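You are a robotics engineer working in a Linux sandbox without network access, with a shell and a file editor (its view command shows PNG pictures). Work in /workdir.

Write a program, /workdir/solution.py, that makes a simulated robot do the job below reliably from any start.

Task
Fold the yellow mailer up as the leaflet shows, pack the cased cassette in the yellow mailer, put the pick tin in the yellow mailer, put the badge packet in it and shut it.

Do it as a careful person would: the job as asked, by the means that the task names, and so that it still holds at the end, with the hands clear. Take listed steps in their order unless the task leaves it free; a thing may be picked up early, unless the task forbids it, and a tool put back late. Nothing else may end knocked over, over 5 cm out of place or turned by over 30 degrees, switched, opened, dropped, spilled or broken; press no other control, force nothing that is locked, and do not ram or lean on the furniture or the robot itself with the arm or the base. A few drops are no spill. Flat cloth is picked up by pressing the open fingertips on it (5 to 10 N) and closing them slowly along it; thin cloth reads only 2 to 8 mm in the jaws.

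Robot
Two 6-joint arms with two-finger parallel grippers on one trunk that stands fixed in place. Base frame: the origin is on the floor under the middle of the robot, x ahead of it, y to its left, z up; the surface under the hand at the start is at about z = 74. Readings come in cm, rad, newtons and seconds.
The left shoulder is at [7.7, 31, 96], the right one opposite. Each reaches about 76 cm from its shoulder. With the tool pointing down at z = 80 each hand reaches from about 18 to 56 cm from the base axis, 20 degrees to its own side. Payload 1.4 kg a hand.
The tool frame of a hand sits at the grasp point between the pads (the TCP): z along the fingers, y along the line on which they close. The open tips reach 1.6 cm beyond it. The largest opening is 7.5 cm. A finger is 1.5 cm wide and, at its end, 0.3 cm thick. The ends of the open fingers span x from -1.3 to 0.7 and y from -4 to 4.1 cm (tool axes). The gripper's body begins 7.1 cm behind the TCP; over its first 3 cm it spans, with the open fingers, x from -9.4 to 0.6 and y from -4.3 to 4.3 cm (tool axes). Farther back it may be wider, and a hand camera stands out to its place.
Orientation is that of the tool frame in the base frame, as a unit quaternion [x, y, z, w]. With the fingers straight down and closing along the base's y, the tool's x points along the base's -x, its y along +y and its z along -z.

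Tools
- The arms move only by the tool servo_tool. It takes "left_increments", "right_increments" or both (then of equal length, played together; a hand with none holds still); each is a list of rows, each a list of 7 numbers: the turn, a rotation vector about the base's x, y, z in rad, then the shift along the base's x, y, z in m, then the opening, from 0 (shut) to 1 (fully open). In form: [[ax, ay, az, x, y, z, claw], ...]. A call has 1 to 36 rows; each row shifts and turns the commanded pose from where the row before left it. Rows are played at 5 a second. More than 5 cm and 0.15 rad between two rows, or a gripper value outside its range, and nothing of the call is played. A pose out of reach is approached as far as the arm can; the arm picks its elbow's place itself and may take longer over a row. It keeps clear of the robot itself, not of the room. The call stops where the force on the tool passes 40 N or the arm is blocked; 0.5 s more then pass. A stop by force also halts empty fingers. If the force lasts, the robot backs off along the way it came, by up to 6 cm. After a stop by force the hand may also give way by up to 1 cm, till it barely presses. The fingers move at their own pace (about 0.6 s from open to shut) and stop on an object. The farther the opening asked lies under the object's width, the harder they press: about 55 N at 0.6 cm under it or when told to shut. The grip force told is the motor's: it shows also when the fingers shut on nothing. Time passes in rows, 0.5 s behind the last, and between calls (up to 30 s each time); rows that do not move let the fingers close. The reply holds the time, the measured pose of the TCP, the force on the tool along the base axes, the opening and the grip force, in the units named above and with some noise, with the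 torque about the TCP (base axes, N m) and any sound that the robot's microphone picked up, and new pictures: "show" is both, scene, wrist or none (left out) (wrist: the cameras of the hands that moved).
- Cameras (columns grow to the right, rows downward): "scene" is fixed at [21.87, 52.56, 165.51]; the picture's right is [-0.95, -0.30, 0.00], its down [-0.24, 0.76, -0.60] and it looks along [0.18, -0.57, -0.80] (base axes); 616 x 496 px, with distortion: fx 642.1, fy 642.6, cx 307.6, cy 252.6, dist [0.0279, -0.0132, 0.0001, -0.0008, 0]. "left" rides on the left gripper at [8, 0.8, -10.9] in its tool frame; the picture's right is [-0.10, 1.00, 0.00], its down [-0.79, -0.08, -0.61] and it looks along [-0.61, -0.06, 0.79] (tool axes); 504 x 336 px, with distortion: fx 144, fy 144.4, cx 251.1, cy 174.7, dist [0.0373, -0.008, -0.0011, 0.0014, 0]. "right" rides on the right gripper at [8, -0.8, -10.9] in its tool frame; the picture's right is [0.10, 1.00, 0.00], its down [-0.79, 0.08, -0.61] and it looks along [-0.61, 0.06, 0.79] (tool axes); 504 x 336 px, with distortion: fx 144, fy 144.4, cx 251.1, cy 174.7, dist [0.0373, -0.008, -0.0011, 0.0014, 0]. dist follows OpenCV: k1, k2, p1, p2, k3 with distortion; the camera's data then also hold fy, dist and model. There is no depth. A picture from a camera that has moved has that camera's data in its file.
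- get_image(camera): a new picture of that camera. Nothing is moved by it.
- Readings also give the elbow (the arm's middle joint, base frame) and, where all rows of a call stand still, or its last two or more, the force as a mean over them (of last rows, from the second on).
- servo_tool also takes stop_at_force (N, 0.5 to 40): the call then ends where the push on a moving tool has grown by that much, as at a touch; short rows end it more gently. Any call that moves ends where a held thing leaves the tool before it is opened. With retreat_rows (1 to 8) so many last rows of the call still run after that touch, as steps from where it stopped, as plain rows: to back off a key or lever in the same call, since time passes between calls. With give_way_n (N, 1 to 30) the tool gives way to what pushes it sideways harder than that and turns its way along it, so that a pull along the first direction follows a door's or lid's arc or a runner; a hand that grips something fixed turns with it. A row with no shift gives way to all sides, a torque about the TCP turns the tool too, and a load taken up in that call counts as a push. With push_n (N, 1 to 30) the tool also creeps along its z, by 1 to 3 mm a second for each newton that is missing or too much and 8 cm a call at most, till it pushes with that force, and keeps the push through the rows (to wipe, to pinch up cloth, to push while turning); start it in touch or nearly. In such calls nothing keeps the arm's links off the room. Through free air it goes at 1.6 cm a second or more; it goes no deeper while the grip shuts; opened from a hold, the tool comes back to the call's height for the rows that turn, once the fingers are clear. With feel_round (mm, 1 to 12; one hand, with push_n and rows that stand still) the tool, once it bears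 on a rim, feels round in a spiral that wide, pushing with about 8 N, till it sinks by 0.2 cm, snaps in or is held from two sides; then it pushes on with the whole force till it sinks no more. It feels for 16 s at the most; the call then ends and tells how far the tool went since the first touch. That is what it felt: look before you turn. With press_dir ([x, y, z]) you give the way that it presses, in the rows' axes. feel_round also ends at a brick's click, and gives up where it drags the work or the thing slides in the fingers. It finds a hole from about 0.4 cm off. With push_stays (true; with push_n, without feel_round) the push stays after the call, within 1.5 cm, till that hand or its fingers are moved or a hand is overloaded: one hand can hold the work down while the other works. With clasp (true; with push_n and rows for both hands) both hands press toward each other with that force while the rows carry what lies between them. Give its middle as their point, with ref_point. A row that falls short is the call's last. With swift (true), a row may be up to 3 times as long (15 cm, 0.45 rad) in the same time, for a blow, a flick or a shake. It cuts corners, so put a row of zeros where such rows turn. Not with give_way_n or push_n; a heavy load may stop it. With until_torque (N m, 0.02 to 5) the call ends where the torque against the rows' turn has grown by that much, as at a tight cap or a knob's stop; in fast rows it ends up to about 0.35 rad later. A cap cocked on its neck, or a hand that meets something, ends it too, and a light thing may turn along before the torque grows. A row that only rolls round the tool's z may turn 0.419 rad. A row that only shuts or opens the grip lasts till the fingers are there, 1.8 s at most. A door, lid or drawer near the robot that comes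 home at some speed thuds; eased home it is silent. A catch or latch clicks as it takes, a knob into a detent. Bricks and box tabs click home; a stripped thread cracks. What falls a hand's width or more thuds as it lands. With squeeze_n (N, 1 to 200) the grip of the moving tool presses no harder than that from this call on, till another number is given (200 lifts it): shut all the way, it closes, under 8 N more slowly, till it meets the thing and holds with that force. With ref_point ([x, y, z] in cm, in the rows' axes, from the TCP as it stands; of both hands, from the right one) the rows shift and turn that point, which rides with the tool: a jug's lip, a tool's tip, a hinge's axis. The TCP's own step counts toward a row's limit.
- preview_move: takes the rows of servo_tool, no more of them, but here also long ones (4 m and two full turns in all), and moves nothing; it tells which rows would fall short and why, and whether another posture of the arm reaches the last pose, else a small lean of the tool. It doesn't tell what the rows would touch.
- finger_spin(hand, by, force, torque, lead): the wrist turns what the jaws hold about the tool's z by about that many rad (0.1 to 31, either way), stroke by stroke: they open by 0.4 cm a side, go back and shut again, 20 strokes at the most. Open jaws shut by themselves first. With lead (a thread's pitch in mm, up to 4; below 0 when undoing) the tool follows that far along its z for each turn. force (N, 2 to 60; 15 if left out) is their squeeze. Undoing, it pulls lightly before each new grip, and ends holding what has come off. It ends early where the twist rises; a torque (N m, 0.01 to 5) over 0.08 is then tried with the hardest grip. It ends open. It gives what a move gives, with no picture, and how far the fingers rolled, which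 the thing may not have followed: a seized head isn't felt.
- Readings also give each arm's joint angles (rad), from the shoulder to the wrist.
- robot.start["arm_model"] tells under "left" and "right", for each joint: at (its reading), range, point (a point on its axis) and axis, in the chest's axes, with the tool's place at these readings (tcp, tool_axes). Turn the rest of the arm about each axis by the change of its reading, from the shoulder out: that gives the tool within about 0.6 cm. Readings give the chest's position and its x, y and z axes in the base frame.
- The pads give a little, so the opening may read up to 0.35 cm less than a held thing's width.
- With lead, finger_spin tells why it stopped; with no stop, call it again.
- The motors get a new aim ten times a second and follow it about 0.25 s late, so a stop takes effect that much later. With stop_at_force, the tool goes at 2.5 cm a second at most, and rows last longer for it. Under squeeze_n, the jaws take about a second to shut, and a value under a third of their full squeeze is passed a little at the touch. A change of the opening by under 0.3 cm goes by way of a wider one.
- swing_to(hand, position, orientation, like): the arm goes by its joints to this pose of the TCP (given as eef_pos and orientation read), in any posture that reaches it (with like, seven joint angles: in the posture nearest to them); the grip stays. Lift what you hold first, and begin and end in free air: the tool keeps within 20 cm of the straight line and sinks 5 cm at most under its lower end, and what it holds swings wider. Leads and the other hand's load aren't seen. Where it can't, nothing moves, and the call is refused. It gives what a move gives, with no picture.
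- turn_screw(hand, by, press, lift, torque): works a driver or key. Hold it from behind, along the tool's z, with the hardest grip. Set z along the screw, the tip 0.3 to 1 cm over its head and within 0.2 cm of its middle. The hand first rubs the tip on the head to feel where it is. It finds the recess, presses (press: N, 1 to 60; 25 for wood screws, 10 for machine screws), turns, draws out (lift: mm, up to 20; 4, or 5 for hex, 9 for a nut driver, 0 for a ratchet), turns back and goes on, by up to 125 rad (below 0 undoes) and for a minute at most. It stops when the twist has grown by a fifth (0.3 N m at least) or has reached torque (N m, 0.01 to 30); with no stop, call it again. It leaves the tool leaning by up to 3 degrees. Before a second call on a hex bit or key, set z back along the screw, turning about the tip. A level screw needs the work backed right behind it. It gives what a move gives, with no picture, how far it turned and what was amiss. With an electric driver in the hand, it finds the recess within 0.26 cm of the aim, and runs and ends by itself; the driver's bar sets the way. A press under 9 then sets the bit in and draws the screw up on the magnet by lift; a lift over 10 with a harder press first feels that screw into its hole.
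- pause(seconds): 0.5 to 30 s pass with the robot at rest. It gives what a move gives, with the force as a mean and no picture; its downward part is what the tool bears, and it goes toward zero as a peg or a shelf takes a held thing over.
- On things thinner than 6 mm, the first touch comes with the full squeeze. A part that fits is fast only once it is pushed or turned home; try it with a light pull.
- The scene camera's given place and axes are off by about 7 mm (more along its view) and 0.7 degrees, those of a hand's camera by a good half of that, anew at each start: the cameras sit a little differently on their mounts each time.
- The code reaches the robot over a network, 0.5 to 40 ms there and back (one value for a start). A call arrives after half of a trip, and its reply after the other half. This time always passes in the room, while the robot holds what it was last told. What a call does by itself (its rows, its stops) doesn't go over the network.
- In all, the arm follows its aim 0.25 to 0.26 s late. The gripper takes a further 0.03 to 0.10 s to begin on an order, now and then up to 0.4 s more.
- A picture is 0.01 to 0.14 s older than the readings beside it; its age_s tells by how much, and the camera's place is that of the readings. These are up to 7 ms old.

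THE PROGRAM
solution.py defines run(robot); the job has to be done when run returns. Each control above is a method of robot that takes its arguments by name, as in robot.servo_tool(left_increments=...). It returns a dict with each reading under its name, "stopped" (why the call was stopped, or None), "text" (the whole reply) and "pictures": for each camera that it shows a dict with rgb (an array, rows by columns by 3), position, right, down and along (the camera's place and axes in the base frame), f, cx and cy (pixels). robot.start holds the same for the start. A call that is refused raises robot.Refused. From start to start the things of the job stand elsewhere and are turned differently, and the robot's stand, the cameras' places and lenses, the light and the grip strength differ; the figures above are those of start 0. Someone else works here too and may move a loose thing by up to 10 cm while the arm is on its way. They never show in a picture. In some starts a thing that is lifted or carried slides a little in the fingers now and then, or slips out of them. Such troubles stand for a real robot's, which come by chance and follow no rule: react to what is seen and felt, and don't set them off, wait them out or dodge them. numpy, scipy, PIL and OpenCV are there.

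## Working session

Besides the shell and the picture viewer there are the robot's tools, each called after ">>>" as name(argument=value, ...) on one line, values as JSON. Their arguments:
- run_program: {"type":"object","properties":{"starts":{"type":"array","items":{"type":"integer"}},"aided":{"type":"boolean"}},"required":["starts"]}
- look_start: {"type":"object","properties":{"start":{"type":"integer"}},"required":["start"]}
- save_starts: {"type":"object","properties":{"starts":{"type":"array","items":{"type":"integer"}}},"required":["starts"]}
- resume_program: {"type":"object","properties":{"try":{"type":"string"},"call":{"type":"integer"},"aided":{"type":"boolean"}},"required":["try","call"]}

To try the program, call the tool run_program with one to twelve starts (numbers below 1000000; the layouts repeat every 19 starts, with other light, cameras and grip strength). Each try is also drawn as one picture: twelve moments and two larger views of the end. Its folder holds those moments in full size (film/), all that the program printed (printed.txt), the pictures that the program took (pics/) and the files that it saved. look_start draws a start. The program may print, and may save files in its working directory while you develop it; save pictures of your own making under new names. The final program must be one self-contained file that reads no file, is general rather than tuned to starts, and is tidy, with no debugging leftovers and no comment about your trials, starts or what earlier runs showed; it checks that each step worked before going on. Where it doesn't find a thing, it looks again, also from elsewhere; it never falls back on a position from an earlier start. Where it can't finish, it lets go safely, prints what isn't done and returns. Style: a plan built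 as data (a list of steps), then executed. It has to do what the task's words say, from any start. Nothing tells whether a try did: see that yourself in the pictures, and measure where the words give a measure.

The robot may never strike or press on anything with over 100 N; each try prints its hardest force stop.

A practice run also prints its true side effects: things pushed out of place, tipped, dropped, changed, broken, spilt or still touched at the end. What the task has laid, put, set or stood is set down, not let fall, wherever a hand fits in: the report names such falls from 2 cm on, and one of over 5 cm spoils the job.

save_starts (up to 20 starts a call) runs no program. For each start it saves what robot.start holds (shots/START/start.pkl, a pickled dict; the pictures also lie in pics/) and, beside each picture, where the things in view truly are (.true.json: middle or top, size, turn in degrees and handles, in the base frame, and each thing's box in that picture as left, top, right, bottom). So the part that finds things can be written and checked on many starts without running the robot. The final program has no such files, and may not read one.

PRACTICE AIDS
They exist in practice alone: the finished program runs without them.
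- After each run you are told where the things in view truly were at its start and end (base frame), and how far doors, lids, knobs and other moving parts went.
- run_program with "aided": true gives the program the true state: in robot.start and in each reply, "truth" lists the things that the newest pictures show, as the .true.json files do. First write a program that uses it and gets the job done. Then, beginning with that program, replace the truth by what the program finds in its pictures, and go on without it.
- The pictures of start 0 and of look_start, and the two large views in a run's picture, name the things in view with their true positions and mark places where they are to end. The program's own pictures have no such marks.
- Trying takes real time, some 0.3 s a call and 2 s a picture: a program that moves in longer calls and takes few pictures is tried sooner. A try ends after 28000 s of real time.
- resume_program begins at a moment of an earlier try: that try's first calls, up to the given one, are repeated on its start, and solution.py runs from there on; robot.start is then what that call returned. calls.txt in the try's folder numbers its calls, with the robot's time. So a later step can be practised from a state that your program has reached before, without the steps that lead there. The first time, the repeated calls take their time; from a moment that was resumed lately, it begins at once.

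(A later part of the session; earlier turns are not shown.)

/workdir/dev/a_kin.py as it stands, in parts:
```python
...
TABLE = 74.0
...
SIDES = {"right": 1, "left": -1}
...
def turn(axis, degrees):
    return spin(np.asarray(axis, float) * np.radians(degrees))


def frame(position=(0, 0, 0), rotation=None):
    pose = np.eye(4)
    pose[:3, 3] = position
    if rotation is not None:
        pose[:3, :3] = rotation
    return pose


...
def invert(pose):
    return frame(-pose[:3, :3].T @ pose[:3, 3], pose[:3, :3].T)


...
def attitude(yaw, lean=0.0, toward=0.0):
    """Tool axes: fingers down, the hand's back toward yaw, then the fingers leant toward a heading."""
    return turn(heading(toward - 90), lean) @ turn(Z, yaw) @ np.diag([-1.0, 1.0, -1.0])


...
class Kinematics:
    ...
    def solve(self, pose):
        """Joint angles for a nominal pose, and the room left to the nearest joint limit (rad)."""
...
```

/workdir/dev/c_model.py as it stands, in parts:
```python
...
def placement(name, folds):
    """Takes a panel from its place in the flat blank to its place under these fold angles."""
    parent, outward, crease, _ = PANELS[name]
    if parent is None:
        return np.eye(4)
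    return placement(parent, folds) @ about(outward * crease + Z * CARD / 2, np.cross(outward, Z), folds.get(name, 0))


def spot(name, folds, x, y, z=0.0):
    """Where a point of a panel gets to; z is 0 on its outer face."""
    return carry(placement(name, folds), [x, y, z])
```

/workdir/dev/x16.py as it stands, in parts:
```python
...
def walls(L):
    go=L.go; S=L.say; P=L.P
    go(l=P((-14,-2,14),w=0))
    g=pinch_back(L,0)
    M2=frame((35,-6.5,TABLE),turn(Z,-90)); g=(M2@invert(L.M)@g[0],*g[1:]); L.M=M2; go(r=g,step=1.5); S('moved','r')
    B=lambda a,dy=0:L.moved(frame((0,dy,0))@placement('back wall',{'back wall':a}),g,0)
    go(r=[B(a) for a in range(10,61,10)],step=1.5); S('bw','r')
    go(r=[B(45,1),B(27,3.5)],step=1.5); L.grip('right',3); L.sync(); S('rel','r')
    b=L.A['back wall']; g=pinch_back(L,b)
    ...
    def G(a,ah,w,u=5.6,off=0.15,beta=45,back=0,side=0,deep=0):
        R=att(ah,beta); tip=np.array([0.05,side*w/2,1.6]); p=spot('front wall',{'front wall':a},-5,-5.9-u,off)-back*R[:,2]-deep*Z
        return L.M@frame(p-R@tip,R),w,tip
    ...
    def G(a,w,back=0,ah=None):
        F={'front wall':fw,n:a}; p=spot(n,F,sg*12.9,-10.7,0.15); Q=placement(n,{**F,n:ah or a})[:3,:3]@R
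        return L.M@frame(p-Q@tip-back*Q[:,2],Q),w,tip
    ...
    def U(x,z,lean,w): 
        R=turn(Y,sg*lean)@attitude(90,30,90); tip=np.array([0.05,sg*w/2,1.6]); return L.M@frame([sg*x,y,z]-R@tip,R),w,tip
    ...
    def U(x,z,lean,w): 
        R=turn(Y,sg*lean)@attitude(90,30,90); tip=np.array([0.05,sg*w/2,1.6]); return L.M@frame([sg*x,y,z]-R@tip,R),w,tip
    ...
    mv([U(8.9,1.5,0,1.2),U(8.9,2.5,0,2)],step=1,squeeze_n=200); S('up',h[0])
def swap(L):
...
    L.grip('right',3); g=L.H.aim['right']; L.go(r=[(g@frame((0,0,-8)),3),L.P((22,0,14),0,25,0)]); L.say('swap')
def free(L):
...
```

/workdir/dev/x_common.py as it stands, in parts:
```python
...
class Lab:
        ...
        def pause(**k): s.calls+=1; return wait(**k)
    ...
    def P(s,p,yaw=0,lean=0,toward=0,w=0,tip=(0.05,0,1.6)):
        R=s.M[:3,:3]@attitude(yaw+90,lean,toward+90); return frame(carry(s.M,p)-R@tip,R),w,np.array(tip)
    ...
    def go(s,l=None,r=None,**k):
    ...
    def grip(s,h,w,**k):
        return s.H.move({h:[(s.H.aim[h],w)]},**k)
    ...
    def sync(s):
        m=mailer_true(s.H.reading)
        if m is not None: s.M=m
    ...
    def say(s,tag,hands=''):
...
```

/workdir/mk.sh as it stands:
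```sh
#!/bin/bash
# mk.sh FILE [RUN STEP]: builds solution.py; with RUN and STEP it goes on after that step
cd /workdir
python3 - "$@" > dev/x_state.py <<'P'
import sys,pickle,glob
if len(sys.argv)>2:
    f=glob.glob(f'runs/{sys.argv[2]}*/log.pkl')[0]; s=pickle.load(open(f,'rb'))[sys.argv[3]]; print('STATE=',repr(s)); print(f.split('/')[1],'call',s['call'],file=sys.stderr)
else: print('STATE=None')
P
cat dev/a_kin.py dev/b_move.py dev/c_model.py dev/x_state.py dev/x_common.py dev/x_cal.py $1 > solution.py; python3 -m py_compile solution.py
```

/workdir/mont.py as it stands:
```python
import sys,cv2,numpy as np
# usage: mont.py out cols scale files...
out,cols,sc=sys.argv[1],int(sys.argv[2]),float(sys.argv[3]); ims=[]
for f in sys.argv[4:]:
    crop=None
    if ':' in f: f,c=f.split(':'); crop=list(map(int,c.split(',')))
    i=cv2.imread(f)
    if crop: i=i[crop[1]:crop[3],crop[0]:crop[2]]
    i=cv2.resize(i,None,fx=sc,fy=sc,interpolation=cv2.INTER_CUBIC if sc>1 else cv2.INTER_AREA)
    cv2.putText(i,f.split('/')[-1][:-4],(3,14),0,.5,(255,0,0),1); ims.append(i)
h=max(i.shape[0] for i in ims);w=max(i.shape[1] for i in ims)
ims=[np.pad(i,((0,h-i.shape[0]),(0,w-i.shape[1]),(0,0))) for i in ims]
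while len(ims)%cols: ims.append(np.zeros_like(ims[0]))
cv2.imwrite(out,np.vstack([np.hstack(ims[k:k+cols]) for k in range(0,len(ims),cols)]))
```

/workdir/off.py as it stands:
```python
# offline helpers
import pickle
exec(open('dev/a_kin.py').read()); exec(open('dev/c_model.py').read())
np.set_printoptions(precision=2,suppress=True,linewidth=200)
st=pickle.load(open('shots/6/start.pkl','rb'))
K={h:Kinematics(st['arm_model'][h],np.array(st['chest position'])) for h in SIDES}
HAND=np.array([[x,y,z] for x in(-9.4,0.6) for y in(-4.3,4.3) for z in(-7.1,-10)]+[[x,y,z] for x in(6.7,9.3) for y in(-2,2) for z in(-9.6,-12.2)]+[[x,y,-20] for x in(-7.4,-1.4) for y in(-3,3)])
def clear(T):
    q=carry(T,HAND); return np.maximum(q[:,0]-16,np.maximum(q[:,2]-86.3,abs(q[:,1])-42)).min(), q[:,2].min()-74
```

```bash
cd /workdir && ls runs | tail -3 && python3 - <<'E'
s=open('dev/x16.py').read()
old=s[s.index("    L.sync(); mv([U(8.95,2.5,0,2)"):s.index("def swap(L)")]
s=s.replace(old,"""def swap(L):
    L.sync(); G=lambda w:L.P((-8.95,2.5,4.2),0,52,0,w)
    L.go(l=G(3),step=1.5); L.grip('left',0); L.say('hold','l')
""").replace("def swap(L):\n    L.grip('right',3)","    L.grip('right',3)")
open('dev/x16.py','w').write(s)
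E
sed -n '/^def seat/,$p' dev/x16.py; ./mk.sh dev/x16.py 048 lseat
```

```text
046_start6
047_start6
048_start6
def seat(L,h):
    go=L.go; S=L.say; sg=SIDES[h]; y=0.5
    def U(x,z,lean,w): 
        R=turn(Y,sg*lean)@attitude(90,30,90); tip=np.array([0.05,sg*w/2,1.6]); return L.M@frame([sg*x,y,z]-R@tip,R),w,tip
    mv=lambda p,**k: go(**{h[0]:p},**k)
    l=np.radians(15)
    C=lambda w,s=4.9:U(9.5+s*np.sin(l)-w*np.cos(l),7.6-s*np.cos(l)-w*np.sin(l),-15,w)
    mv([C(4.6),C(1.6)],step=0.5); L.grip(h,0,rest=3); S('shut',h[0])
    mv([U(8.9,3,0,0)],step=0.5); S('upright',h[0])
    L.grip(h,0,squeeze_n=5,rest=3); S('light',h[0])
    mv([U(8.9,-1.5,0,0)],step=0.5); S('down',h[0])
    mv([U(8.9,1.5,0,1.2),U(8.9,2.5,0,2)],step=1,squeeze_n=200); S('up',h[0])
def swap(L):
    L.sync(); G=lambda w:L.P((-8.95,2.5,4.2),0,52,0,w)
    L.go(l=G(3),step=1.5); L.grip('left',0); L.say('hold','l')
    L.grip('right',3); g=L.H.aim['right']; L.go(r=[(g@frame((0,0,-8)),3),L.P((22,0,14),0,25,0)]); L.say('swap')
def free(L):
    for h in SIDES: L.grip(h,3)
    L.go(**{h[0]:(L.H.aim[h]@frame((0,0,-9)),3) for h in SIDES}); L.go(l=L.P((-22,-4,16),w=7.5),r=L.P((22,-4,16),w=7.5),show='both'); L.say('free')
def shift(L):
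    g=pinch_back(L,L.A['back wall'])
    M2=frame((39.5,-6.5,TABLE),turn(Z,-90)); g=(M2@invert(L.M)@g[0],*g[1:]); L.M=M2; L.go(r=g,step=1.5); L.say('moved','r')
    L.grip('right',3); L.go(r=L.up('right',8)); L.go(r=L.P((16,5,14)))
@guarded
def run(robot):
    steps(robot,[('ears',back_ears),('walls',walls),('tilt',tilt),('shift',shift),('front',front),('rfe',front_ear,'right'),('lfe',front_ear,'left'),('back',hold_back),('lcurl',curl,'left'),('lseat',seat,'left'),('swap',swap),('rcurl',curl,'right'),('rseat',seat,'right'),('free',free)])048_start6 call 116
```

>>> resume_program(try="048_start6", call=116, aided=true)

```text
start 6: the program ran to its end; ended at 262 s after 12 calls; force stops 0; side effects: mailer right inner is still touched; mailer left side is still touched; mailer left inner is still touched; picture: runs/049_start6/film.png
truly, at the start (base frame, cm): yellow mailer middle [32.6, -3.9, 74.1], turned -103.0 degrees; cased cassette middle [50.3, -36.3, 77.4], turned -44.0 degrees; yellow mailer inside top [33.0, -3.9, 74.3], turned -103.0 degrees; pick tin middle [27.3, 22.3, 74.8], turned -118.0 degrees; badge packet middle [37.1, 27.4, 74.8], turned -1.0 degrees; yellow mailer right outer wall middle [29.5, -16.5, 74.1], turned to -0.0 degrees (shut 90.0, open 0.0); yellow mailer right wall top middle [28.6, -20.4, 74.1], turned to 0.0 degrees (shut 90.0, open 0.0); yellow mailer right back ear middle [39.0, -17.4, 74.1], turned to 0.0 degrees (shut 90.0, open 0.0); yellow mailer right front ear middle [20.7, -13.0, 74.1], turned to -0.0 degrees (shut 90.0, open 0.0); yellow mailer left front ear middle [26.1, 9.7, 74.1], turned to -0.0 degrees (shut 90.0, open 0.0); yellow mailer left wall top middle [36.5, 12.7, 74.1], turned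 to 0.0 degrees (shut 90.0, open 0.0); yellow mailer right inner wall middle [27.7, -24.2, 74.1], turned to 0.0 degrees (shut 90.0, open 0.0); yellow mailer left outer wall middle [35.6, 8.8, 74.1], turned to -0.0 degrees (shut 90.0, open 0.0); yellow mailer back wall middle [41.9, -6.1, 74.1], turned to -0.0 degrees (shut 90.0, open 0.0); yellow mailer left inner wall middle [37.4, 16.5, 74.1], turned to 0.0 degrees (shut 90.0, open 0.0); yellow mailer front wall middle [23.3, -1.6, 74.1], turned to -0.0 degrees (shut 90.0, open 0.0)
truly, at the end (base frame, cm): yellow mailer middle [36.6, -8.1, 74.4], turned -89.0 degrees; cased cassette middle [50.3, -36.3, 77.4], turned -44.0 degrees; pick tin middle [27.3, 22.3, 74.8], turned -118.0 degrees; badge packet middle [37.1, 27.4, 74.8], turned -1.0 degrees; yellow mailer left inner wall middle [36.5, 0.5, 78.5], turned to 98.8 degrees (shut 90.0, open 0.0); yellow mailer left outer wall middle [36.5, 1.1, 78.3], turned to 89.7 degrees (shut 90.0, open 0.0); yellow mailer right inner wall middle [36.7, -14.9, 78.4], turned to 48.2 degrees (shut 90.0, open 0.0); yellow mailer right outer wall middle [36.7, -17.5, 77.8], turned to 90.3 degrees (shut 90.0, open 0.0); yellow mailer left back ear middle [40.0, 0.8, 78.3], turned to 89.5 degrees (shut 90.0, open 0.0); yellow mailer right wall top middle [36.7, -17.3, 81.4], turned to 99.3 degrees (shut 90.0, open 0.0); yellow mailer left wall top middle [36.5, 0.7, 82.0], turned to 81.5 degrees (shut 90.0, open 0.0); yellow mailer right back ear middle [40.1, -17.2, 77.8], turned to 89.9 degrees (shut 90.0, open 0.0); yellow mailer left front ear middle [33.0, 0.7, 78.3], turned to 89.5 degrees (shut 90.0, open 0.0); yellow mailer right front ear middle [33.2, -17.3, 77.8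], turned to 89.9 degrees (shut 90.0, open 0.0); yellow mailer back wall middle [42.7, -8.2, 78.1], turned to 87.1 degrees (shut 90.0, open 0.0); yellow mailer left lid wing middle [43.2, 2.5, 87.7], turned to 0.0 degrees (shut 90.0, open 0.0)
truly, parts that move: yellow mailer right outer wall turns from 90 (shut) to 0 (open) degrees: -0 at the start, -0 to 90.3 on the way, 90.3 at the end; yellow mailer right wall top turns from 90 (shut) to 0 (open) degrees: 0 at the start, -0.1 to 99.3 on the way, 99.3 at the end; yellow mailer right back ear turns from 90 (shut) to 0 (open) degrees: 0 at the start, 0 to 95.3 on the way, 89.9 at the end; yellow mailer right front ear turns from 90 (shut) to 0 (open) degrees: -0 at the start, -0 to 90.5 on the way, 89.9 at the end; yellow mailer left front ear turns from 90 (shut) to 0 (open) degrees: -0 at the start, -0 to 91.4 on the way, 89.5 at the end; yellow mailer left wall top turns from 90 (shut) to 0 (open) degrees: 0 at the start, 0 to 99.2 on the way, 81.5 at the end; yellow mailer right inner wall turns from 90 (shut) to 0 (open) degrees: 0 at the start, 0 to 48.2 on the way, 48.2 at the end; yellow mailer left outer wall turns from 90 (shut) to 0 (open) degrees: -0 at the start, -0 to 90.4 on the way, 89.7 at the end
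# swap
hold[118] l(-9.0,2.2,3.8 F1,2,1 w0.9)
swap[120] M-0.1,0.0,-1,t1
# rcurl
roll[121] l(-10.0,1.8,3.5 F2,1,0 w0.9) rbe90 M-0.7,-0.4,0,t6
lifted[123] r(20.2,1.0,5.0 F4,2,-3 w0.0) riw9 rwt10 row18 M-0.7,-0.1,0,t1
85[124] r(9.9,1.0,10.9 F2,1,-1 w0.0) riw5 rwt6 row82 M-0.8,-0.1,0,t1
45[125] r(6.7,1.3,10.5 F3,0,2 w6.2) rwt26 riw13 row90 M-0.8,-0.1,1,t1
95[126] r(4.9,1.4,7.4 F1,-2,2 w6.4) rwt93 riw10 M-0.9,0.0,1,t1
140[127] r(4.8,1.8,3.9 F0,-0,1 w5.6) riw42 rwt99 M-0.7,0.0,1,t2
# rseat
FAIL Trouble('right hand out of reach, approached as far as the arm can: row 2 (row 2: the arm would meet the other arm; short by 0.4 cm and 0.017 rad)') [('run', 521), ('steps', 392), ('seat', 503)]
```

```bash
cd /workdir && python3 - <<'E'
s=open('dev/x16.py').read()
s=s.replace("def free(L):","""def away(L,h):
    L.grip(h,3); L.go(**{h[0]:[(L.H.aim[h]@frame((0,0,-8)),3),L.P((SIDES[h]*22,-2,16),0,20,0,7.5)]}); L.sync(); L.say('away')
def free(L):""").replace("('rseat',seat,'right'),('free',free)]","('laway',away,'left'),('rseat',seat,'right'),('raway',away,'right')]")
open('dev/x16.py','w').write(s)
E
./mk.sh dev/x16.py 049 rcurl; python3 -c "
exec(open('off.py').read())
for h in SIDES: print(h,np.degrees(K[h].limits).round().tolist())"
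```

```text
right [[-148.0, 173.0], [-88.0, 118.0], [2.0, 175.0], [-88.0, 88.0], [2.0, 178.0], [-118.0, 118.0]]
left [[-148.0, 173.0], [-88.0, 118.0], [2.0, 175.0], [-88.0, 88.0], [2.0, 178.0], [-118.0, 118.0]]049_start6 call 127
```

>>> resume_program(try="049_start6", call=127, aided=true)

```text
start 6: the program ran to its end; ended at 277 s after 10 calls; force stops 0; side effects: none; picture: runs/050_start6/film.png
truly, at the start (base frame, cm): yellow mailer middle [32.6, -3.9, 74.1], turned -103.0 degrees; cased cassette middle [50.3, -36.3, 77.4], turned -44.0 degrees; yellow mailer inside top [33.0, -3.9, 74.3], turned -103.0 degrees; pick tin middle [27.3, 22.3, 74.8], turned -118.0 degrees; badge packet middle [37.1, 27.4, 74.8], turned -1.0 degrees; yellow mailer right outer wall middle [29.5, -16.5, 74.1], turned to -0.0 degrees (shut 90.0, open 0.0); yellow mailer right wall top middle [28.6, -20.4, 74.1], turned to 0.0 degrees (shut 90.0, open 0.0); yellow mailer right back ear middle [39.0, -17.4, 74.1], turned to 0.0 degrees (shut 90.0, open 0.0); yellow mailer right front ear middle [20.7, -13.0, 74.1], turned to -0.0 degrees (shut 90.0, open 0.0); yellow mailer left front ear middle [26.1, 9.7, 74.1], turned to -0.0 degrees (shut 90.0, open 0.0); yellow mailer left wall top middle [36.5, 12.7, 74.1], turned to 0.0 degrees (shut 90.0, open 0.0); yellow mailer right inner wall middle [27.7, -24.2, 74.1], turned to 0.0 degrees (shut 90.0, open 0.0); yellow mailer left outer wall middle [35.6, 8.8, 74.1], turned to -0.0 degrees (shut 90.0, open 0.0); yellow mailer back wall middle [41.9, -6.1, 74.1], turned to -0.0 degrees (shut 90.0, open 0.0); yellow mailer left inner wall middle [37.4, 16.5, 74.1], turned to 0.0 degrees (shut 90.0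, open 0.0); yellow mailer front wall middle [23.3, -1.6, 74.1], turned to -0.0 degrees (shut 90.0, open 0.0)
truly, at the end (base frame, cm): yellow mailer middle [36.1, -10.2, 74.1], turned -91.0 degrees; cased cassette middle [50.3, -36.3, 77.4], turned -44.0 degrees; yellow mailer inside top [36.5, -10.2, 74.3], turned -91.0 degrees; pick tin middle [27.3, 22.3, 74.8], turned -118.0 degrees; badge packet middle [37.1, 27.4, 74.8], turned -1.0 degrees; yellow mailer right lid wing middle [42.7, -21.3, 87.1], turned to 0.1 degrees (shut 90.0, open 0.0); yellow mailer right wall top middle [35.8, -19.2, 81.5], turned to 89.5 degrees (shut 90.0, open 0.0); yellow mailer left lid wing middle [43.3, 0.6, 87.1], turned to 0.0 degrees (shut 90.0, open 0.0); yellow mailer left wall top middle [36.3, -1.2, 81.5], turned to 80.8 degrees (shut 90.0, open 0.0); yellow mailer right outer wall middle [35.8, -19.5, 77.8], turned to 89.6 degrees (shut 90.0, open 0.0); yellow mailer right front ear middle [32.4, -19.1, 77.8], turned to 89.5 degrees (shut 90.0, open 0.0); yellow mailer right inner wall middle [35.9, -18.8, 77.9], turned to 89.9 degrees (shut 90.0, open 0.0); yellow mailer right back ear middle [39.3, -19.3, 77.8], turned to 89.5 degrees (shut 90.0, open 0.0); yellow mailer left outer wall middle [36.3, -0.8, 77.8], turned to 89.7 degrees (shut 90.0, open 0.0); yellow mailer left front ear middle [32.8, -1.1, 77.8], turned to 89.5 degrees (shut 90.0, open 0.0); yellow mailer left inner wall middle [36.3, -1.5, 78.0], turned to 98.6 degrees (shut 90.0, open 0.0)
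truly, parts that move: yellow mailer right outer wall turns from 90 (shut) to 0 (open) degrees: -0 at the start, -0 to 90.3 on the way, 89.6 at the end; yellow mailer right wall top turns from 90 (shut) to 0 (open) degrees: 0 at the start, -0.1 to 99.3 on the way, 89.5 at the end; yellow mailer right back ear turns from 90 (shut) to 0 (open) degrees: 0 at the start, 0 to 93.2 on the way, 89.5 at the end; yellow mailer right front ear turns from 90 (shut) to 0 (open) degrees: -0 at the start, -0 to 90.5 on the way, 89.5 at the end; yellow mailer left front ear turns from 90 (shut) to 0 (open) degrees: -0 at the start, -0 to 89.9 on the way, 89.5 at the end; yellow mailer left wall top turns from 90 (shut) to 0 (open) degrees: 0 at the start, 0 to 82.2 on the way, 80.8 at the end; yellow mailer right inner wall turns from 90 (shut) to 0 (open) degrees: 0 at the start, 0 to 115.5 on the way, 89.9 at the end; yellow mailer left outer wall turns from 90 (shut) to 0 (open) degrees: -0 at the start, -0 to 90.3 on the way, 89.7 at the end
# laway
PLATE left 0.0
away[129] riw37
# rseat
shut[131] r(6.2,2.9,4.1 F2,-0,7 w0.9) riw113 rwt67 M-2.0,1.5,0,t3
upright[132] r(8.7,1.5,3.5 F-2,2,2 w0.8) riw116 rwt64 M-0.3,-0.1,0,t3
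light[133] r(8.9,1.3,3.5 F-2,1,-0 w0.9) riw114 rwt66 M-0.2,-0.3,0,t1
down[134] r(8.6,1.9,1.1 F2,-9,31 w0.9) riw90 rwt91 M-0.5,0.0,0,t0 heard: click, click
up[135] r(9.3,0.4,2.3 F-2,1,-2 w2.0) M0.8,-0.5,-1,t0
# raway
away[137]
```

```bash
cd /workdir && cat > t1.py <<'E'
exec(open('off.py').read())
def wing(M,h,a,phi,d=4.3,u=7.0,lean=35,back=0):
    sg=SIDES[h]; n=h+' lid wing'; F={'back wall':88,'lid':phi,n:a}
    z=-np.cos(np.radians(lean))*Y-sg*np.sin(np.radians(lean))*X; y=sg*Z
    R=np.c_[np.cross(y,z),y,z]
    if (R[:,0]@X)*sg<0: R=R*[-1,-1,1]
    Q=placement(n,F)[:3,:3]@R
    return M@frame(spot(n,F,sg*(8.18+d),13.2+u,0.15)-Q@[0,0,1.6+back],Q)
for xc,yc in((36,-10),(36,0),(40,-5),(40,0),(43,-5)):
    M=frame((xc,yc,74),turn(Z,-90)); print(xc,yc)
    for h in SIDES:
        print(' ',h,[(round(K[h].solve(T)[1],2),round(clear(T)[0],1)) for T in [wing(M,h,0,0,back=6),wing(M,h,0,0),wing(M,h,45,0),wing(M,h,93,0),wing(M,h,93,20),wing(M,h,93,35),wing(M,h,93,35,back=6)]])
E
python3 t1.py | sed 's/np.float64//g'
```

```text
36 -10
  right [((0.2), (22.5)), ((0.46), (22.3)), ((0.88), (11.2)), ((0.84), (8.1)), ((0.38), (3.2)), ((0.08), (2.4)), ((0.05), (-2.6))]
  left [((0.53), (22.5)), ((0.73), (22.3)), ((1.15), (11.2)), ((0.81), (8.1)), ((0.74), (3.2)), ((0.49), (2.4)), ((0.4), (-2.6))]
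36 0
  right [((0.39), (22.5)), ((0.64), (22.3)), ((0.97), (11.2)), ((1.0), (8.1)), ((0.67), (3.2)), ((0.43), (2.4)), ((0.44), (-2.6))]
  left [((0.39), (22.5)), ((0.64), (22.3)), ((0.97), (11.2)), ((1.0), (8.1)), ((0.67), (3.2)), ((0.43), (2.4)), ((0.44), (-2.6))]
40 -5
  right [((0.22), (26.5)), ((0.47), (26.3)), ((1.07), (15.2)), ((1.07), (10.7)), ((0.61), (7.2)), ((0.33), (6.4)), ((0.26), (0.8))]
  left [((0.37), (26.5)), ((0.59), (26.3)), ((1.12), (15.2)), ((0.91), (10.7)), ((0.84), (7.2)), ((0.61), (6.4)), ((0.5), (0.8))]
40 0
  right [((0.3), (26.5)), ((0.54), (26.3)), ((1.12), (15.2)), ((1.0), (10.7)), ((0.76), (7.2)), ((0.5), (6.4)), ((0.45), (0.8))]
  left [((0.3), (26.5)), ((0.54), (26.3)), ((1.12), (15.2)), ((1.0), (10.7)), ((0.76), (7.2)), ((0.5), (6.4)), ((0.45), (0.8))]
43 -5
  right [((0.12), (29.5)), ((0.38), (29.3)), ((1.06), (18.2)), ((1.06), (13.7)), ((0.7), (10.2)), ((0.41), (8.0)), ((0.31), (3.8))]
  left [((0.26), (29.5)), ((0.49), (29.3)), ((1.07), (18.2)), ((0.89), (13.7)), ((0.88), (10.2)), ((0.67), (8.0)), ((0.56), (3.8))]
```

```bash
cd /workdir && python3 - <<'E'
s=open('dev/x16.py').read()
s=s.replace("@guarded","""def centre(L):
    for h in SIDES:
        sg=SIDES[h]; G=lambda z,w:L.P((sg*8.95,2.5,z),0,45,0,w); mv=lambda p,**k: L.go(**{h[0]:p},**k)
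        mv([L.P((sg*8.95,-3,12),0,45,0,3.5),G(3,3.5)],step=2); L.grip(h,1.6); mv(G(-1.5,1.6),step=0.7); L.say('palm',h[0]); mv(G(3.5,3)); L.sync()
        if h=='left':
            mv([G(3.5,3),G(3.5,0)]); L.M=frame((39.5,-4,TABLE),turn(Z,-90)); mv(G(3.5,0),step=1.5); L.say('moved','l')
        L.grip(h,3); mv([L.P((sg*8.95,-3,12),0,45,0,3.5),L.P((sg*20,-2,18),0,20,0,4)]); L.sync()
def wing(L,h,a,phi,w,back=0,d=4.3,u=7.0,lean=35):
    sg=SIDES[h]; n=h+' lid wing'; F={'back wall':L.A['back wall'],'lid':phi,n:a}
    z=-np.cos(np.radians(lean))*Y-sg*np.sin(np.radians(lean))*X; y=sg*Z
    R=np.c_[np.cross(y,z),y,z]
    if (R[:,0]@X)*sg<0: R=R*[-1,-1,1]
    Q=placement(n,F)[:3,:3]@R; tip=np.array([0,0,1.6])
    return L.M@frame(spot(n,F,sg*(8.18+d),13.2+u,0.15)-Q@[0,0,1.6+back],Q),w,tip
def wings(L):
    def both(pts,**k): L.go(**{h[0]:[wing(L,h,*p) for p in pts] for h in SIDES},**k)
    both([(0,0,4,7)]); both([(0,0,4)],step=1.5); both([(0,0,0)],rest=2); L.say('pinch','lr')
    both([(a,0,0) for a in (15,30,45,60,75,86,92)],step=1.5,show='both'); L.say('92','lr')
    both([(92,p,0) for p in (8,16)],step=0.7); L.say('16','lr')
    both([(92,p,0) for p in (24,32)],step=0.7,show='both'); L.say('32','lr')
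    both([(90,32,2)]); both([(90,32,2,4)],step=1.5); L.say('out','lr')
    L.go(**{h[0]:[(L.M@frame((SIDES[h]*9,0,1))@invert(L.M)@L.H.aim[h],2),L.P((SIDES[h]*20,-4,18),0,20,0,4)] for h in SIDES},show='both'); L.say('free')
@guarded""").replace("('raway',away,'right')]","('raway',away,'right'),('centre',centre),('wings',wings)]")
open('dev/x16.py','w').write(s)
E
./mk.sh dev/x16.py 050 raway
```

```text
050_start6 call 137
```

>>> resume_program(try="050_start6", call=137, aided=true)

```text
start 6: the program ran to its end; ended at 317 s after 23 calls; force stops 0; side effects: none; picture: runs/051_start6/film.png
truly, at the start (base frame, cm): yellow mailer middle [32.6, -3.9, 74.1], turned -103.0 degrees; cased cassette middle [50.3, -36.3, 77.4], turned -44.0 degrees; yellow mailer inside top [33.0, -3.9, 74.3], turned -103.0 degrees; pick tin middle [27.3, 22.3, 74.8], turned -118.0 degrees; badge packet middle [37.1, 27.4, 74.8], turned -1.0 degrees; yellow mailer right outer wall middle [29.5, -16.5, 74.1], turned to -0.0 degrees (shut 90.0, open 0.0); yellow mailer right wall top middle [28.6, -20.4, 74.1], turned to 0.0 degrees (shut 90.0, open 0.0); yellow mailer right back ear middle [39.0, -17.4, 74.1], turned to 0.0 degrees (shut 90.0, open 0.0); yellow mailer right front ear middle [20.7, -13.0, 74.1], turned to -0.0 degrees (shut 90.0, open 0.0); yellow mailer left front ear middle [26.1, 9.7, 74.1], turned to -0.0 degrees (shut 90.0, open 0.0); yellow mailer left wall top middle [36.5, 12.7, 74.1], turned to 0.0 degrees (shut 90.0, open 0.0); yellow mailer right inner wall middle [27.7, -24.2, 74.1], turned to 0.0 degrees (shut 90.0, open 0.0); yellow mailer left outer wall middle [35.6, 8.8, 74.1], turned to -0.0 degrees (shut 90.0,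 open 0.0); yellow mailer back wall middle [41.9, -6.1, 74.1], turned to -0.0 degrees (shut 90.0, open 0.0); yellow mailer left inner wall middle [37.4, 16.5, 74.1], turned to 0.0 degrees (shut 90.0, open 0.0); yellow mailer front wall middle [23.3, -1.6, 74.1], turned to -0.0 degrees (shut 90.0, open 0.0)
truly, at the end (base frame, cm): yellow mailer middle [34.3, -4.5, 74.1], turned -90.0 degrees; cased cassette middle [50.3, -36.3, 77.4], turned -44.0 degrees; yellow mailer inside top [34.7, -4.5, 74.3], turned -90.0 degrees; pick tin middle [27.3, 22.3, 74.8], turned -118.0 degrees; badge packet middle [37.1, 27.4, 74.8], turned -1.0 degrees; yellow mailer left lid wing middle [38.3, 5.7, 87.0], turned to 43.9 degrees (shut 90.0, open 0.0); yellow mailer right lid wing middle [38.2, -14.4, 87.0], turned to 50.5 degrees (shut 90.0, open 0.0); yellow mailer right wall top middle [34.3, -13.5, 81.5], turned to 89.3 degrees (shut 90.0, open 0.0); yellow mailer left wall top middle [34.2, 4.6, 81.5], turned to 82.7 degrees (shut 90.0, open 0.0); yellow mailer right outer wall middle [34.3, -13.8, 77.8], turned to 89.6 degrees (shut 90.0, open 0.0); yellow mailer left outer wall middle [34.2, 4.9, 77.8], turned to 89.6 degrees (shut 90.0, open 0.0); yellow mailer right inner wall middle [34.3, -13.1, 77.9], turned to 90.1 degrees (shut 90.0, open 0.0); yellow mailer right front ear middle [30.8, -13.5, 77.8], turned to 89.5 degrees (shut 90.0, open 0.0); yellow mailer left inner wall middle [34.2, 4.2, 77.9], turned to 96.7 degrees (shut 90.0, open 0.0); yellow mailer left back ear middle [37.7, 4.6, 77.8], turned to 89.5 degrees (shut 90.0, open 0.0); yellow mailer right back ear middle [37.8, -13.4, 77.8], turned to 89.5 degrees (shut 90.0, open 0.0)
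truly, parts that move: yellow mailer right outer wall turns from 90 (shut) to 0 (open) degrees: -0 at the start, -0 to 90.4 on the way, 89.6 at the end; yellow mailer right wall top turns from 90 (shut) to 0 (open) degrees: 0 at the start, 0 to 99.3 on the way, 89.3 at the end; yellow mailer right back ear turns from 90 (shut) to 0 (open) degrees: 0 at the start, 0 to 89.5 on the way, 89.5 at the end; yellow mailer right front ear turns from 90 (shut) to 0 (open) degrees: -0 at the start, -0 to 90.1 on the way, 89.5 at the end; yellow mailer left front ear turns from 90 (shut) to 0 (open) degrees: -0 at the start, -0 to 90 on the way, 89.5 at the end; yellow mailer left wall top turns from 90 (shut) to 0 (open) degrees: 0 at the start, 0 to 84.2 on the way, 82.7 at the end; yellow mailer right inner wall turns from 90 (shut) to 0 (open) degrees: 0 at the start, 0 to 115.5 on the way, 90.1 at the end; yellow mailer left outer wall turns from 90 (shut) to 0 (open) degrees: -0 at the start, -0 to 90.3 on the way, 89.6 at the end
# centre
TABLE right 73.9
LAG right 6.9
palm[140] r(7.3,7.2,3.7 F3,-8,25 w1.6) M-1.5,4.1,0,t0
TABLE left 73.9
LAG left 4.9
palm[146] l(-7.0,4.5,2.8 F0,-1,12 w1.6) liw96 lwt84 M1.8,1.1,-4,t0
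moved[149] l(-8.6,2.3,3.4 F1,1,0 w0.9) M0.5,0.0,-1,t0
# wings
pinch[154] r(13.0,6.6,14.2 F1,1,1 w0.2) l(-12.7,6.4,14.5 F1,-0,-0 w0.2) l1 M-0.1,-0.1,-1,t0
92[155] r(8.2,2.3,14.6 F3,-3,-2 w0.2) l(-8.0,2.2,14.7 F-5,-5,-1 w0.2) llw89 rlw92 l-1 M0.4,0.3,1,t0
16[156] r(8.1,0.6,13.2 F-4,5,-0 w0.2) l(-7.9,0.5,13.4 F4,5,2 w0.2) l15 M0.4,0.5,1,t0
32[157] r(8.0,-0.8,11.6 F1,-1,2 w0.2) l(-8.1,-1.0,11.7 F-1,1,5 w0.2) rlw93 l30 M-0.0,0.6,1,t1
out[159] r(9.1,-4.4,12.9 F-2,5,-2 w2.0) l(-8.8,-4.7,12.8 F1,2,-1 w2.0) llw75 rlw77 M0.2,-5.1,1,t3
free[160] llw44 rlw50 M0.1,-5.2,1,t0
```

```bash
cd /workdir && ls runs/051_start6/pics runs/051_start6/film && d=runs/051_start6/pics && python3 mont.py v/a.png 3 1.0 $(ls $d/*.png | head -9)
```

```text
runs/051_start6/film:
00_259s.png
01_273s.png
02_273s.png
03_290s.png
04_307s.png
05_307s.png
06_310s.png
07_310s.png
08_313s.png
09_317s.png
10_317s.png
11_317s.png

runs/051_start6/pics:
199_left.json
199_left.png
199_right.json
199_right.png
199_scene.json
199_scene.png
201_left.json
201_left.png
201_right.json
201_right.png
201_scene.json
201_scene.png
204_left.json
204_left.png
204_right.json
204_right.png
204_scene.json
204_scene.png
```

View /workdir/v/a.png

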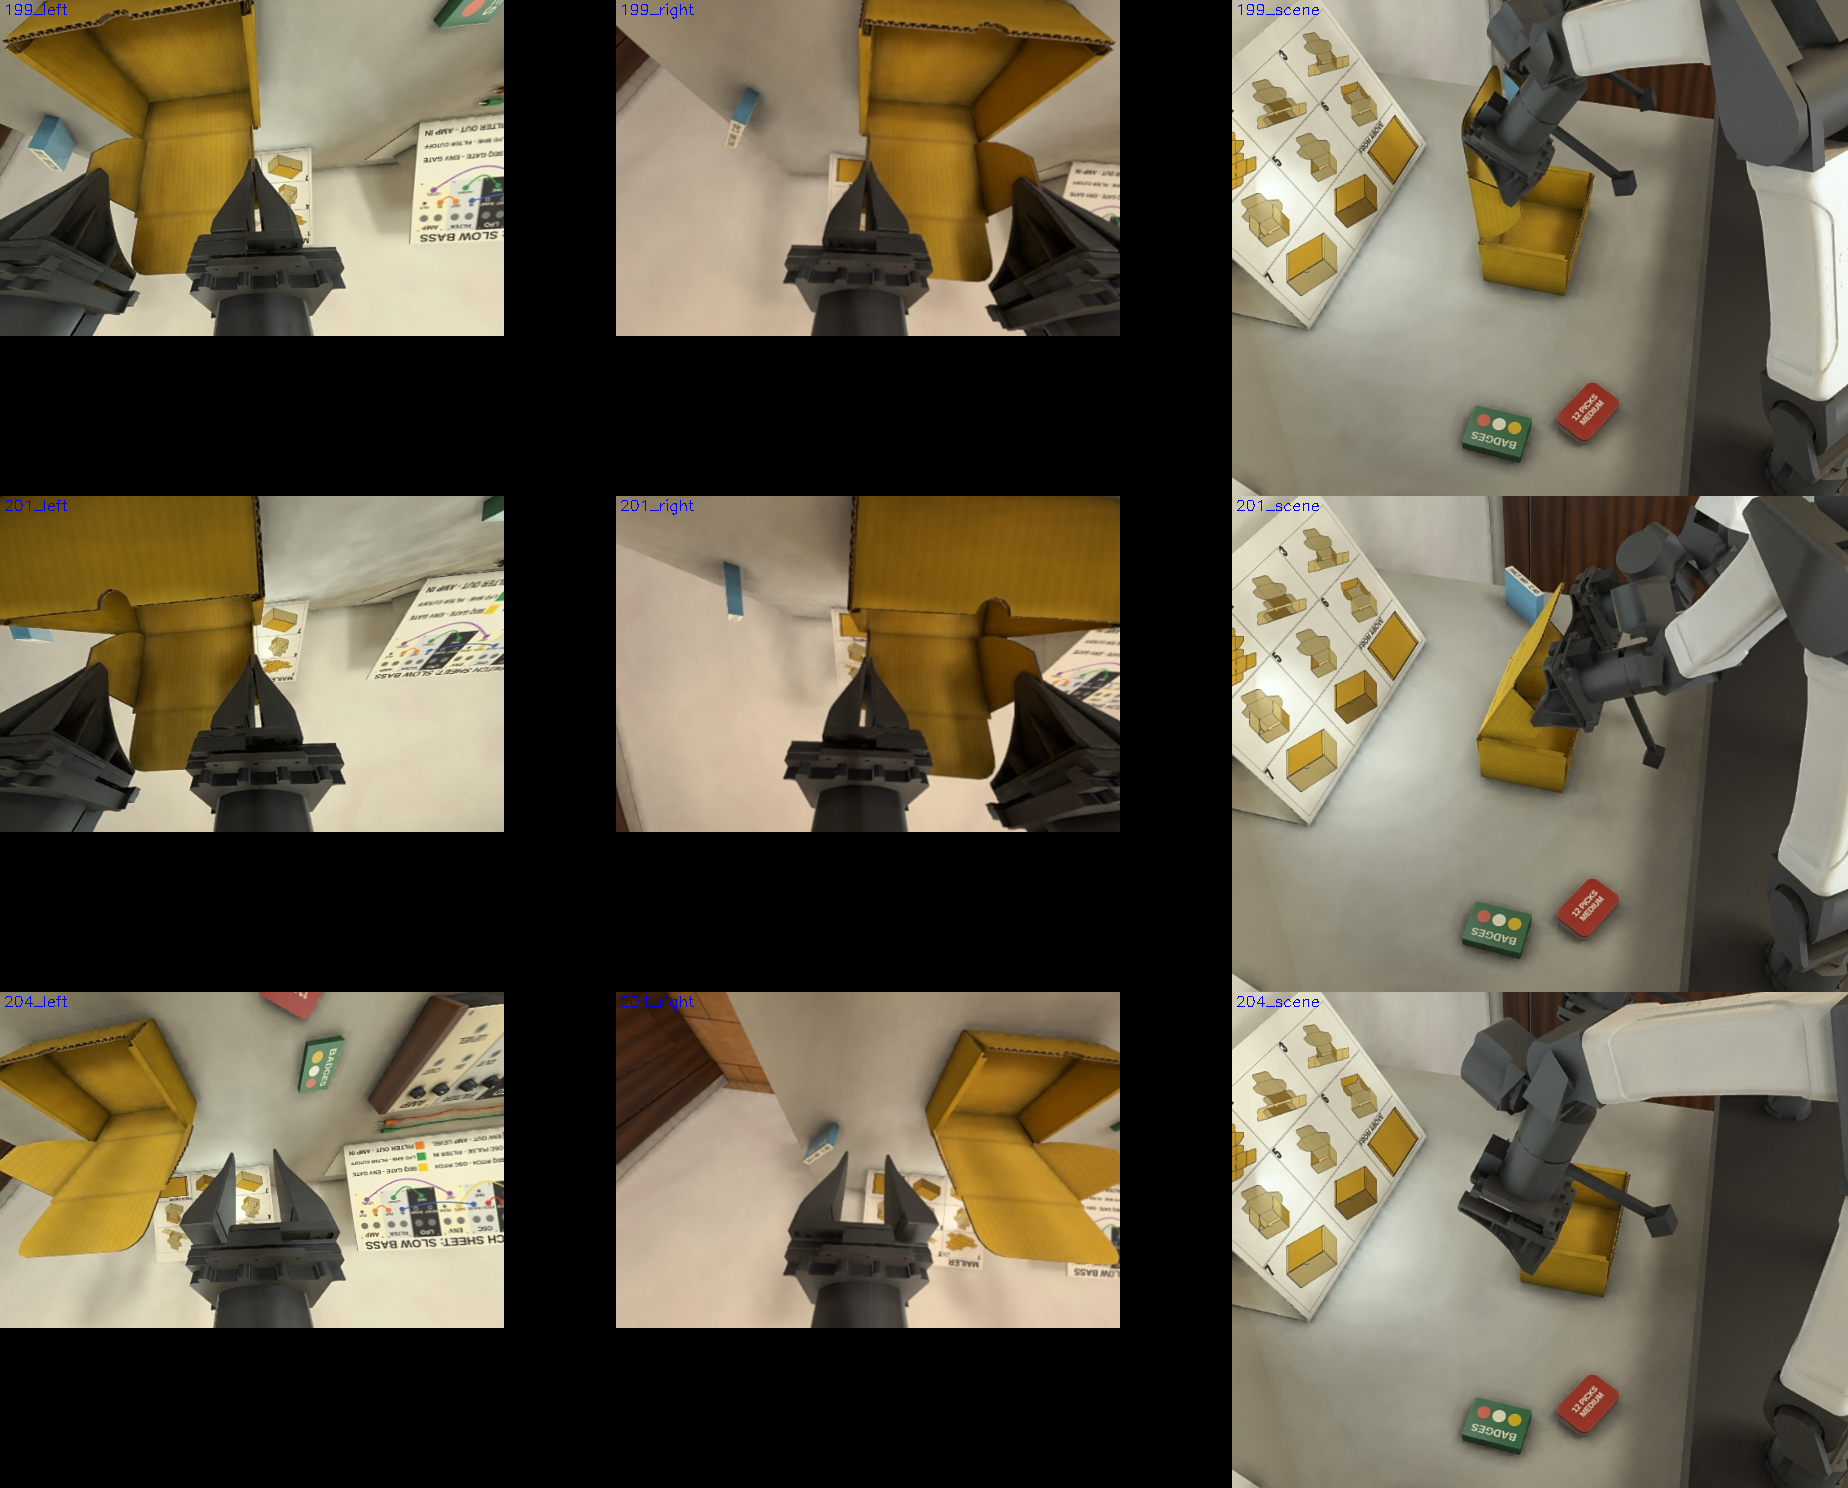

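```bash
cd /workdir && python3 - <<'E'
s=open('dev/x16.py').read()
a=s.index("    both([(90,32,2)])"); b=s.index("@guarded")
s=s[:a]+'''def leave_wing(L,h,phi):
    L.go(**{h[0]:[wing(L,h,90,phi,2.5),wing(L,h,90,phi,2.5,3.5)]},step=1.5)
    L.go(**{h[0]:(L.M@frame((SIDES[h]*10,0,1))@invert(L.M)@L.H.aim[h],2.5)}); L.say('left wing',h[0])
def tuck(L):
    go=L.go; S=L.say
    def T(phi,th,r,lean,w,off=0,x=3.5):
        F={'back wall':L.A['back wall'],'lid':phi,'tuck':th}
        R=attitude(180,lean,90); tip=np.array([0.05,w/2*np.sign(-R[1,1]),1.6])
        return L.M@frame(spot('tuck',F,x,24.75+r,-off)-R@tip,R),w,tip
    leave_wing(L,'right',32)
    go(r=[L.P((18,-3,26),45,10,0,5),T(32,0,4.5,0,6,4)]); go(r=T(32,0,4.5,0,6,0.2),step=1); S('on','r')
    leave_wing(L,'left',32); go(l=L.P((-22,-4,18),0,20,0,4))
    go(r=[T(38,12,4.5,0,6.5),T(40,30,4.4,0,7)],step=0.8,show='wrist'); S('30','r')
    go(r=[T(42,50,4.3,0,7.5),T(43,70,4.2,0,7.3)],step=0.8,show='wrist'); S('70','r')
    go(r=[T(44,90,4.1,0,6.2),T(45,112,4.0,8,4.6)],step=0.8,show='both'); S('112','r')
    go(r=[T(p,112,4.0,p-37,4.6) for p in (52,59,66)],step=0.8,show='both'); S('66','r')
def press(L):
    go=L.go; S=L.say
    g=L.H.aim['right']; go(r=(g,7.5)); go(r=L.P((3,-3.5,16),90,0,0,0),show='both'); S('over','r')
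    go(r=L.P((3,-3.5,6.5),90,0,0,0),step=1); S('pressed','r')
    go(r=L.P((3,-3.5,16),90,0,0,0),step=1,show='both'); S('free','r'); L.robot.pause(seconds=10); go(r=L.P((20,-3.5,18),0,0,0,7),show='both'); S('end')
'''+s[b:]
s=s.replace("('wings',wings)]","('wings',wings),('tuck',tuck),('press',press)]")
open('dev/x16.py','w').write(s)
E
./mk.sh dev/x16.py 051 centre
```

```text
051_start6 call 151
```

>>> resume_program(try="051_start6", call=151, aided=true)

```text
start 6: the program ran to its end; ended at 315 s after 8 calls; force stops 0; side effects: mailer left dust is still touched; picture: runs/052_start6/film.png
truly, at the start (base frame, cm): yellow mailer middle [32.6, -3.9, 74.1], turned -103.0 degrees; cased cassette middle [50.3, -36.3, 77.4], turned -44.0 degrees; yellow mailer inside top [33.0, -3.9, 74.3], turned -103.0 degrees; pick tin middle [27.3, 22.3, 74.8], turned -118.0 degrees; badge packet middle [37.1, 27.4, 74.8], turned -1.0 degrees; yellow mailer right outer wall middle [29.5, -16.5, 74.1], turned to -0.0 degrees (shut 90.0, open 0.0); yellow mailer right wall top middle [28.6, -20.4, 74.1], turned to 0.0 degrees (shut 90.0, open 0.0); yellow mailer right back ear middle [39.0, -17.4, 74.1], turned to 0.0 degrees (shut 90.0, open 0.0); yellow mailer right front ear middle [20.7, -13.0, 74.1], turned to -0.0 degrees (shut 90.0, open 0.0); yellow mailer left front ear middle [26.1, 9.7, 74.1], turned to -0.0 degrees (shut 90.0, open 0.0); yellow mailer left wall top middle [36.5, 12.7, 74.1], turned to 0.0 degrees (shut 90.0, open 0.0); yellow mailer right inner wall middle [27.7, -24.2, 74.1], turned to 0.0 degrees (shut 90.0, open 0.0); yellow mailer left outer wall middle [35.6, 8.8, 74.1], turned to -0.0 degrees (shut 90.0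, open 0.0); yellow mailer back wall middle [41.9, -6.1, 74.1], turned to -0.0 degrees (shut 90.0, open 0.0); yellow mailer left inner wall middle [37.4, 16.5, 74.1], turned to 0.0 degrees (shut 90.0, open 0.0); yellow mailer front wall middle [23.3, -1.6, 74.1], turned to -0.0 degrees (shut 90.0, open 0.0)
truly, at the end (base frame, cm): yellow mailer middle [40.2, -4.5, 74.3], turned -90.0 degrees; cased cassette middle [50.3, -36.3, 77.4], turned -44.0 degrees; yellow mailer inside top [40.6, -4.5, 74.5], turned -90.0 degrees; pick tin middle [27.3, 22.3, 74.8], turned -118.0 degrees; badge packet middle [37.1, 27.4, 74.8], turned -1.0 degrees; yellow mailer left lid wing middle [41.3, 3.7, 85.7], turned to 90.3 degrees (shut 90.0, open 0.0); yellow mailer left wall top middle [40.0, 4.6, 81.7], turned to 84.1 degrees (shut 90.0, open 0.0); yellow mailer left front ear middle [36.6, 4.6, 77.9], turned to 89.5 degrees (shut 90.0, open 0.0); yellow mailer left inner wall middle [40.1, 4.2, 78.1], turned to 95.3 degrees (shut 90.0, open 0.0); yellow mailer left outer wall middle [40.1, 4.9, 78.0], turned to 89.6 degrees (shut 90.0, open 0.0); yellow mailer lid middle [43.7, -4.5, 86.9], turned to 29.3 degrees (shut 90.0, open 0.0); yellow mailer left back ear middle [43.6, 4.5, 78.1], turned to 89.5 degrees (shut 90.0, open 0.0); yellow mailer tuck flap middle [39.5, -4.5, 95.0], turned to -0.3 degrees (shut 90.0, open 0.0); yellow mailer right lid wing middle [41.2, -12.9, 85.7], turned to 84.6 degrees (shut 90.0, open 0.0); yellow mailer front wall middle [33.9, -4.4, 77.8], turned to 86.2 degrees (shut 90.0, open 0.0); yellow mailer right wall top middle [39.8, -13.5, 81.7], turned to 89.3 degrees (shut 90.0, open 0.0)
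truly, parts that move: yellow mailer right outer wall turns from 90 (shut) to 0 (open) degrees: -0 at the start, -0 to 90.4 on the way, 89.6 at the end; yellow mailer right wall top turns from 90 (shut) to 0 (open) degrees: 0 at the start, 0 to 89.5 on the way, 89.3 at the end; yellow mailer right back ear turns from 90 (shut) to 0 (open) degrees: 0 at the start, 0 to 90.1 on the way, 89.5 at the end; yellow mailer right front ear turns from 90 (shut) to 0 (open) degrees: -0 at the start, -0 to 90.1 on the way, 89.5 at the end; yellow mailer left front ear turns from 90 (shut) to 0 (open) degrees: -0 at the start, -0 to 90 on the way, 89.5 at the end; yellow mailer left wall top turns from 90 (shut) to 0 (open) degrees: 0 at the start, 0 to 85.9 on the way, 84.1 at the end; yellow mailer right inner wall turns from 90 (shut) to 0 (open) degrees: 0 at the start, 0 to 90.2 on the way, 90.1 at the end; yellow mailer left outer wall turns from 90 (shut) to 0 (open) degrees: -0 at the start, -0 to 90.3 on the way, 89.6 at the end
# wings
pinch[154] r(13.0,6.6,14.2 F-0,-0,-0 w0.2) l(-12.8,6.5,14.4 F-1,-0,0 w0.2) l1 M0.0,-0.1,-1,t0
92[155] r(8.2,2.3,14.5 F2,-1,-1 w0.2) l(-8.0,2.2,14.6 F-6,-7,-2 w0.2) rlw92 llw89 l-0 M0.3,0.4,0,t0
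16[156] r(8.1,0.6,13.2 F-2,3,1 w0.2) l(-8.0,0.5,13.4 F6,5,1 w0.2) l15 M0.4,0.4,1,t0
32[157] r(8.1,-0.9,11.5 F1,-0,5 w0.2) l(-8.1,-1.0,11.7 F1,1,3 w0.2) l29 M-0.0,0.6,0,t2
# tuck
left wing[159] r(18.5,-4.0,14.1 F-4,2,-1 w2.5) rlw85 M-0.0,0.1,1,t2
FAIL Trouble('the right hand cannot reach [ 44. -10. 100.] (array([ 0.57,  0.8 ,  0.63,  1.65,  1.6 , -0.8 ]), np.float64(-0.1180416394515087))') [('run', 564), ('steps', 392), ('tuck', 551)]
```

```bash
cd /workdir && cat > t1.py <<'E'
exec(open('off.py').read())
for y in (-4,-10,-20):
  print('y',y)
  for z in (2,10,14,18,21,24,27):
    row=[]
    for x in (26,30,34,38,42,46,50):
        for lean in range(-30,80,2):
            R=attitude(90,lean,0); T=frame(np.array([x,y,74+z])-1.6*R[:,2],R)
            if K['right'].solve(T)[1]>0.05: break
        row.append(lean)
    print(z,row)
E
python3 t1.py
```

```text
y -4
2 [-30, -30, -30, -22, -14, -6, 4]
10 [-30, -28, -20, -14, -8, 0, 8]
14 [-26, -20, -16, -10, -4, 2, 12]
18 [-18, -12, -8, -4, 2, 8, 16]
21 [-10, -6, -2, 2, 6, 12, 20]
24 [-2, 2, 4, 8, 12, 16, 24]
27 [8, 10, 12, 14, 18, 22, 28]
y -10
2 [-30, -30, -30, -28, -22, -14, -4]
10 [-30, -30, -26, -20, -14, -8, 0]
14 [-30, -26, -20, -14, -10, -4, 2]
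18 [-22, -18, -12, -8, -4, 2, 8]
21 [-14, -10, -6, -2, 2, 6, 10]
24 [-6, -4, 0, 2, 6, 10, 16]
27 [4, 4, 6, 8, 12, 16, 20]
y -20
2 [-30, -30, -30, -30, -28, -20, -14]
10 [-30, -30, -30, -26, -20, -14, -8]
14 [-30, -30, -24, -20, -14, -10, -4]
18 [-24, -20, -16, -12, -8, -4, 0]
21 [-16, -14, -10, -8, -4, 0, 4]
24 [-6, -6, -4, -2, 2, 4, 8]
27 [2, 2, 2, 4, 6, 10, 14]
```

```bash
cd /workdir && python3 - <<'E'
s=open('dev/x16.py').read()
s=s.replace("go(r=[L.P((18,-3,26),45,10,0,5),T(32,0,4.5,0,6,4)]); go(r=T(32,0,4.5,0,6,0.2),step=1)","go(r=[L.P((18,-3,25),45,20,0,5),T(32,0,4.5,16,5,4)]); go(r=T(32,0,4.5,10,5,0.3),step=1)")
s=s.replace("[T(38,12,4.5,0,6.5),T(40,30,4.4,0,7)]","[T(38,12,4.5,6,6.5),T(40,30,4.4,3,7)]")
open('dev/x16.py','w').write(s)
E
./mk.sh dev/x16.py 052 wings
```

```text
052_start6 call 157
```

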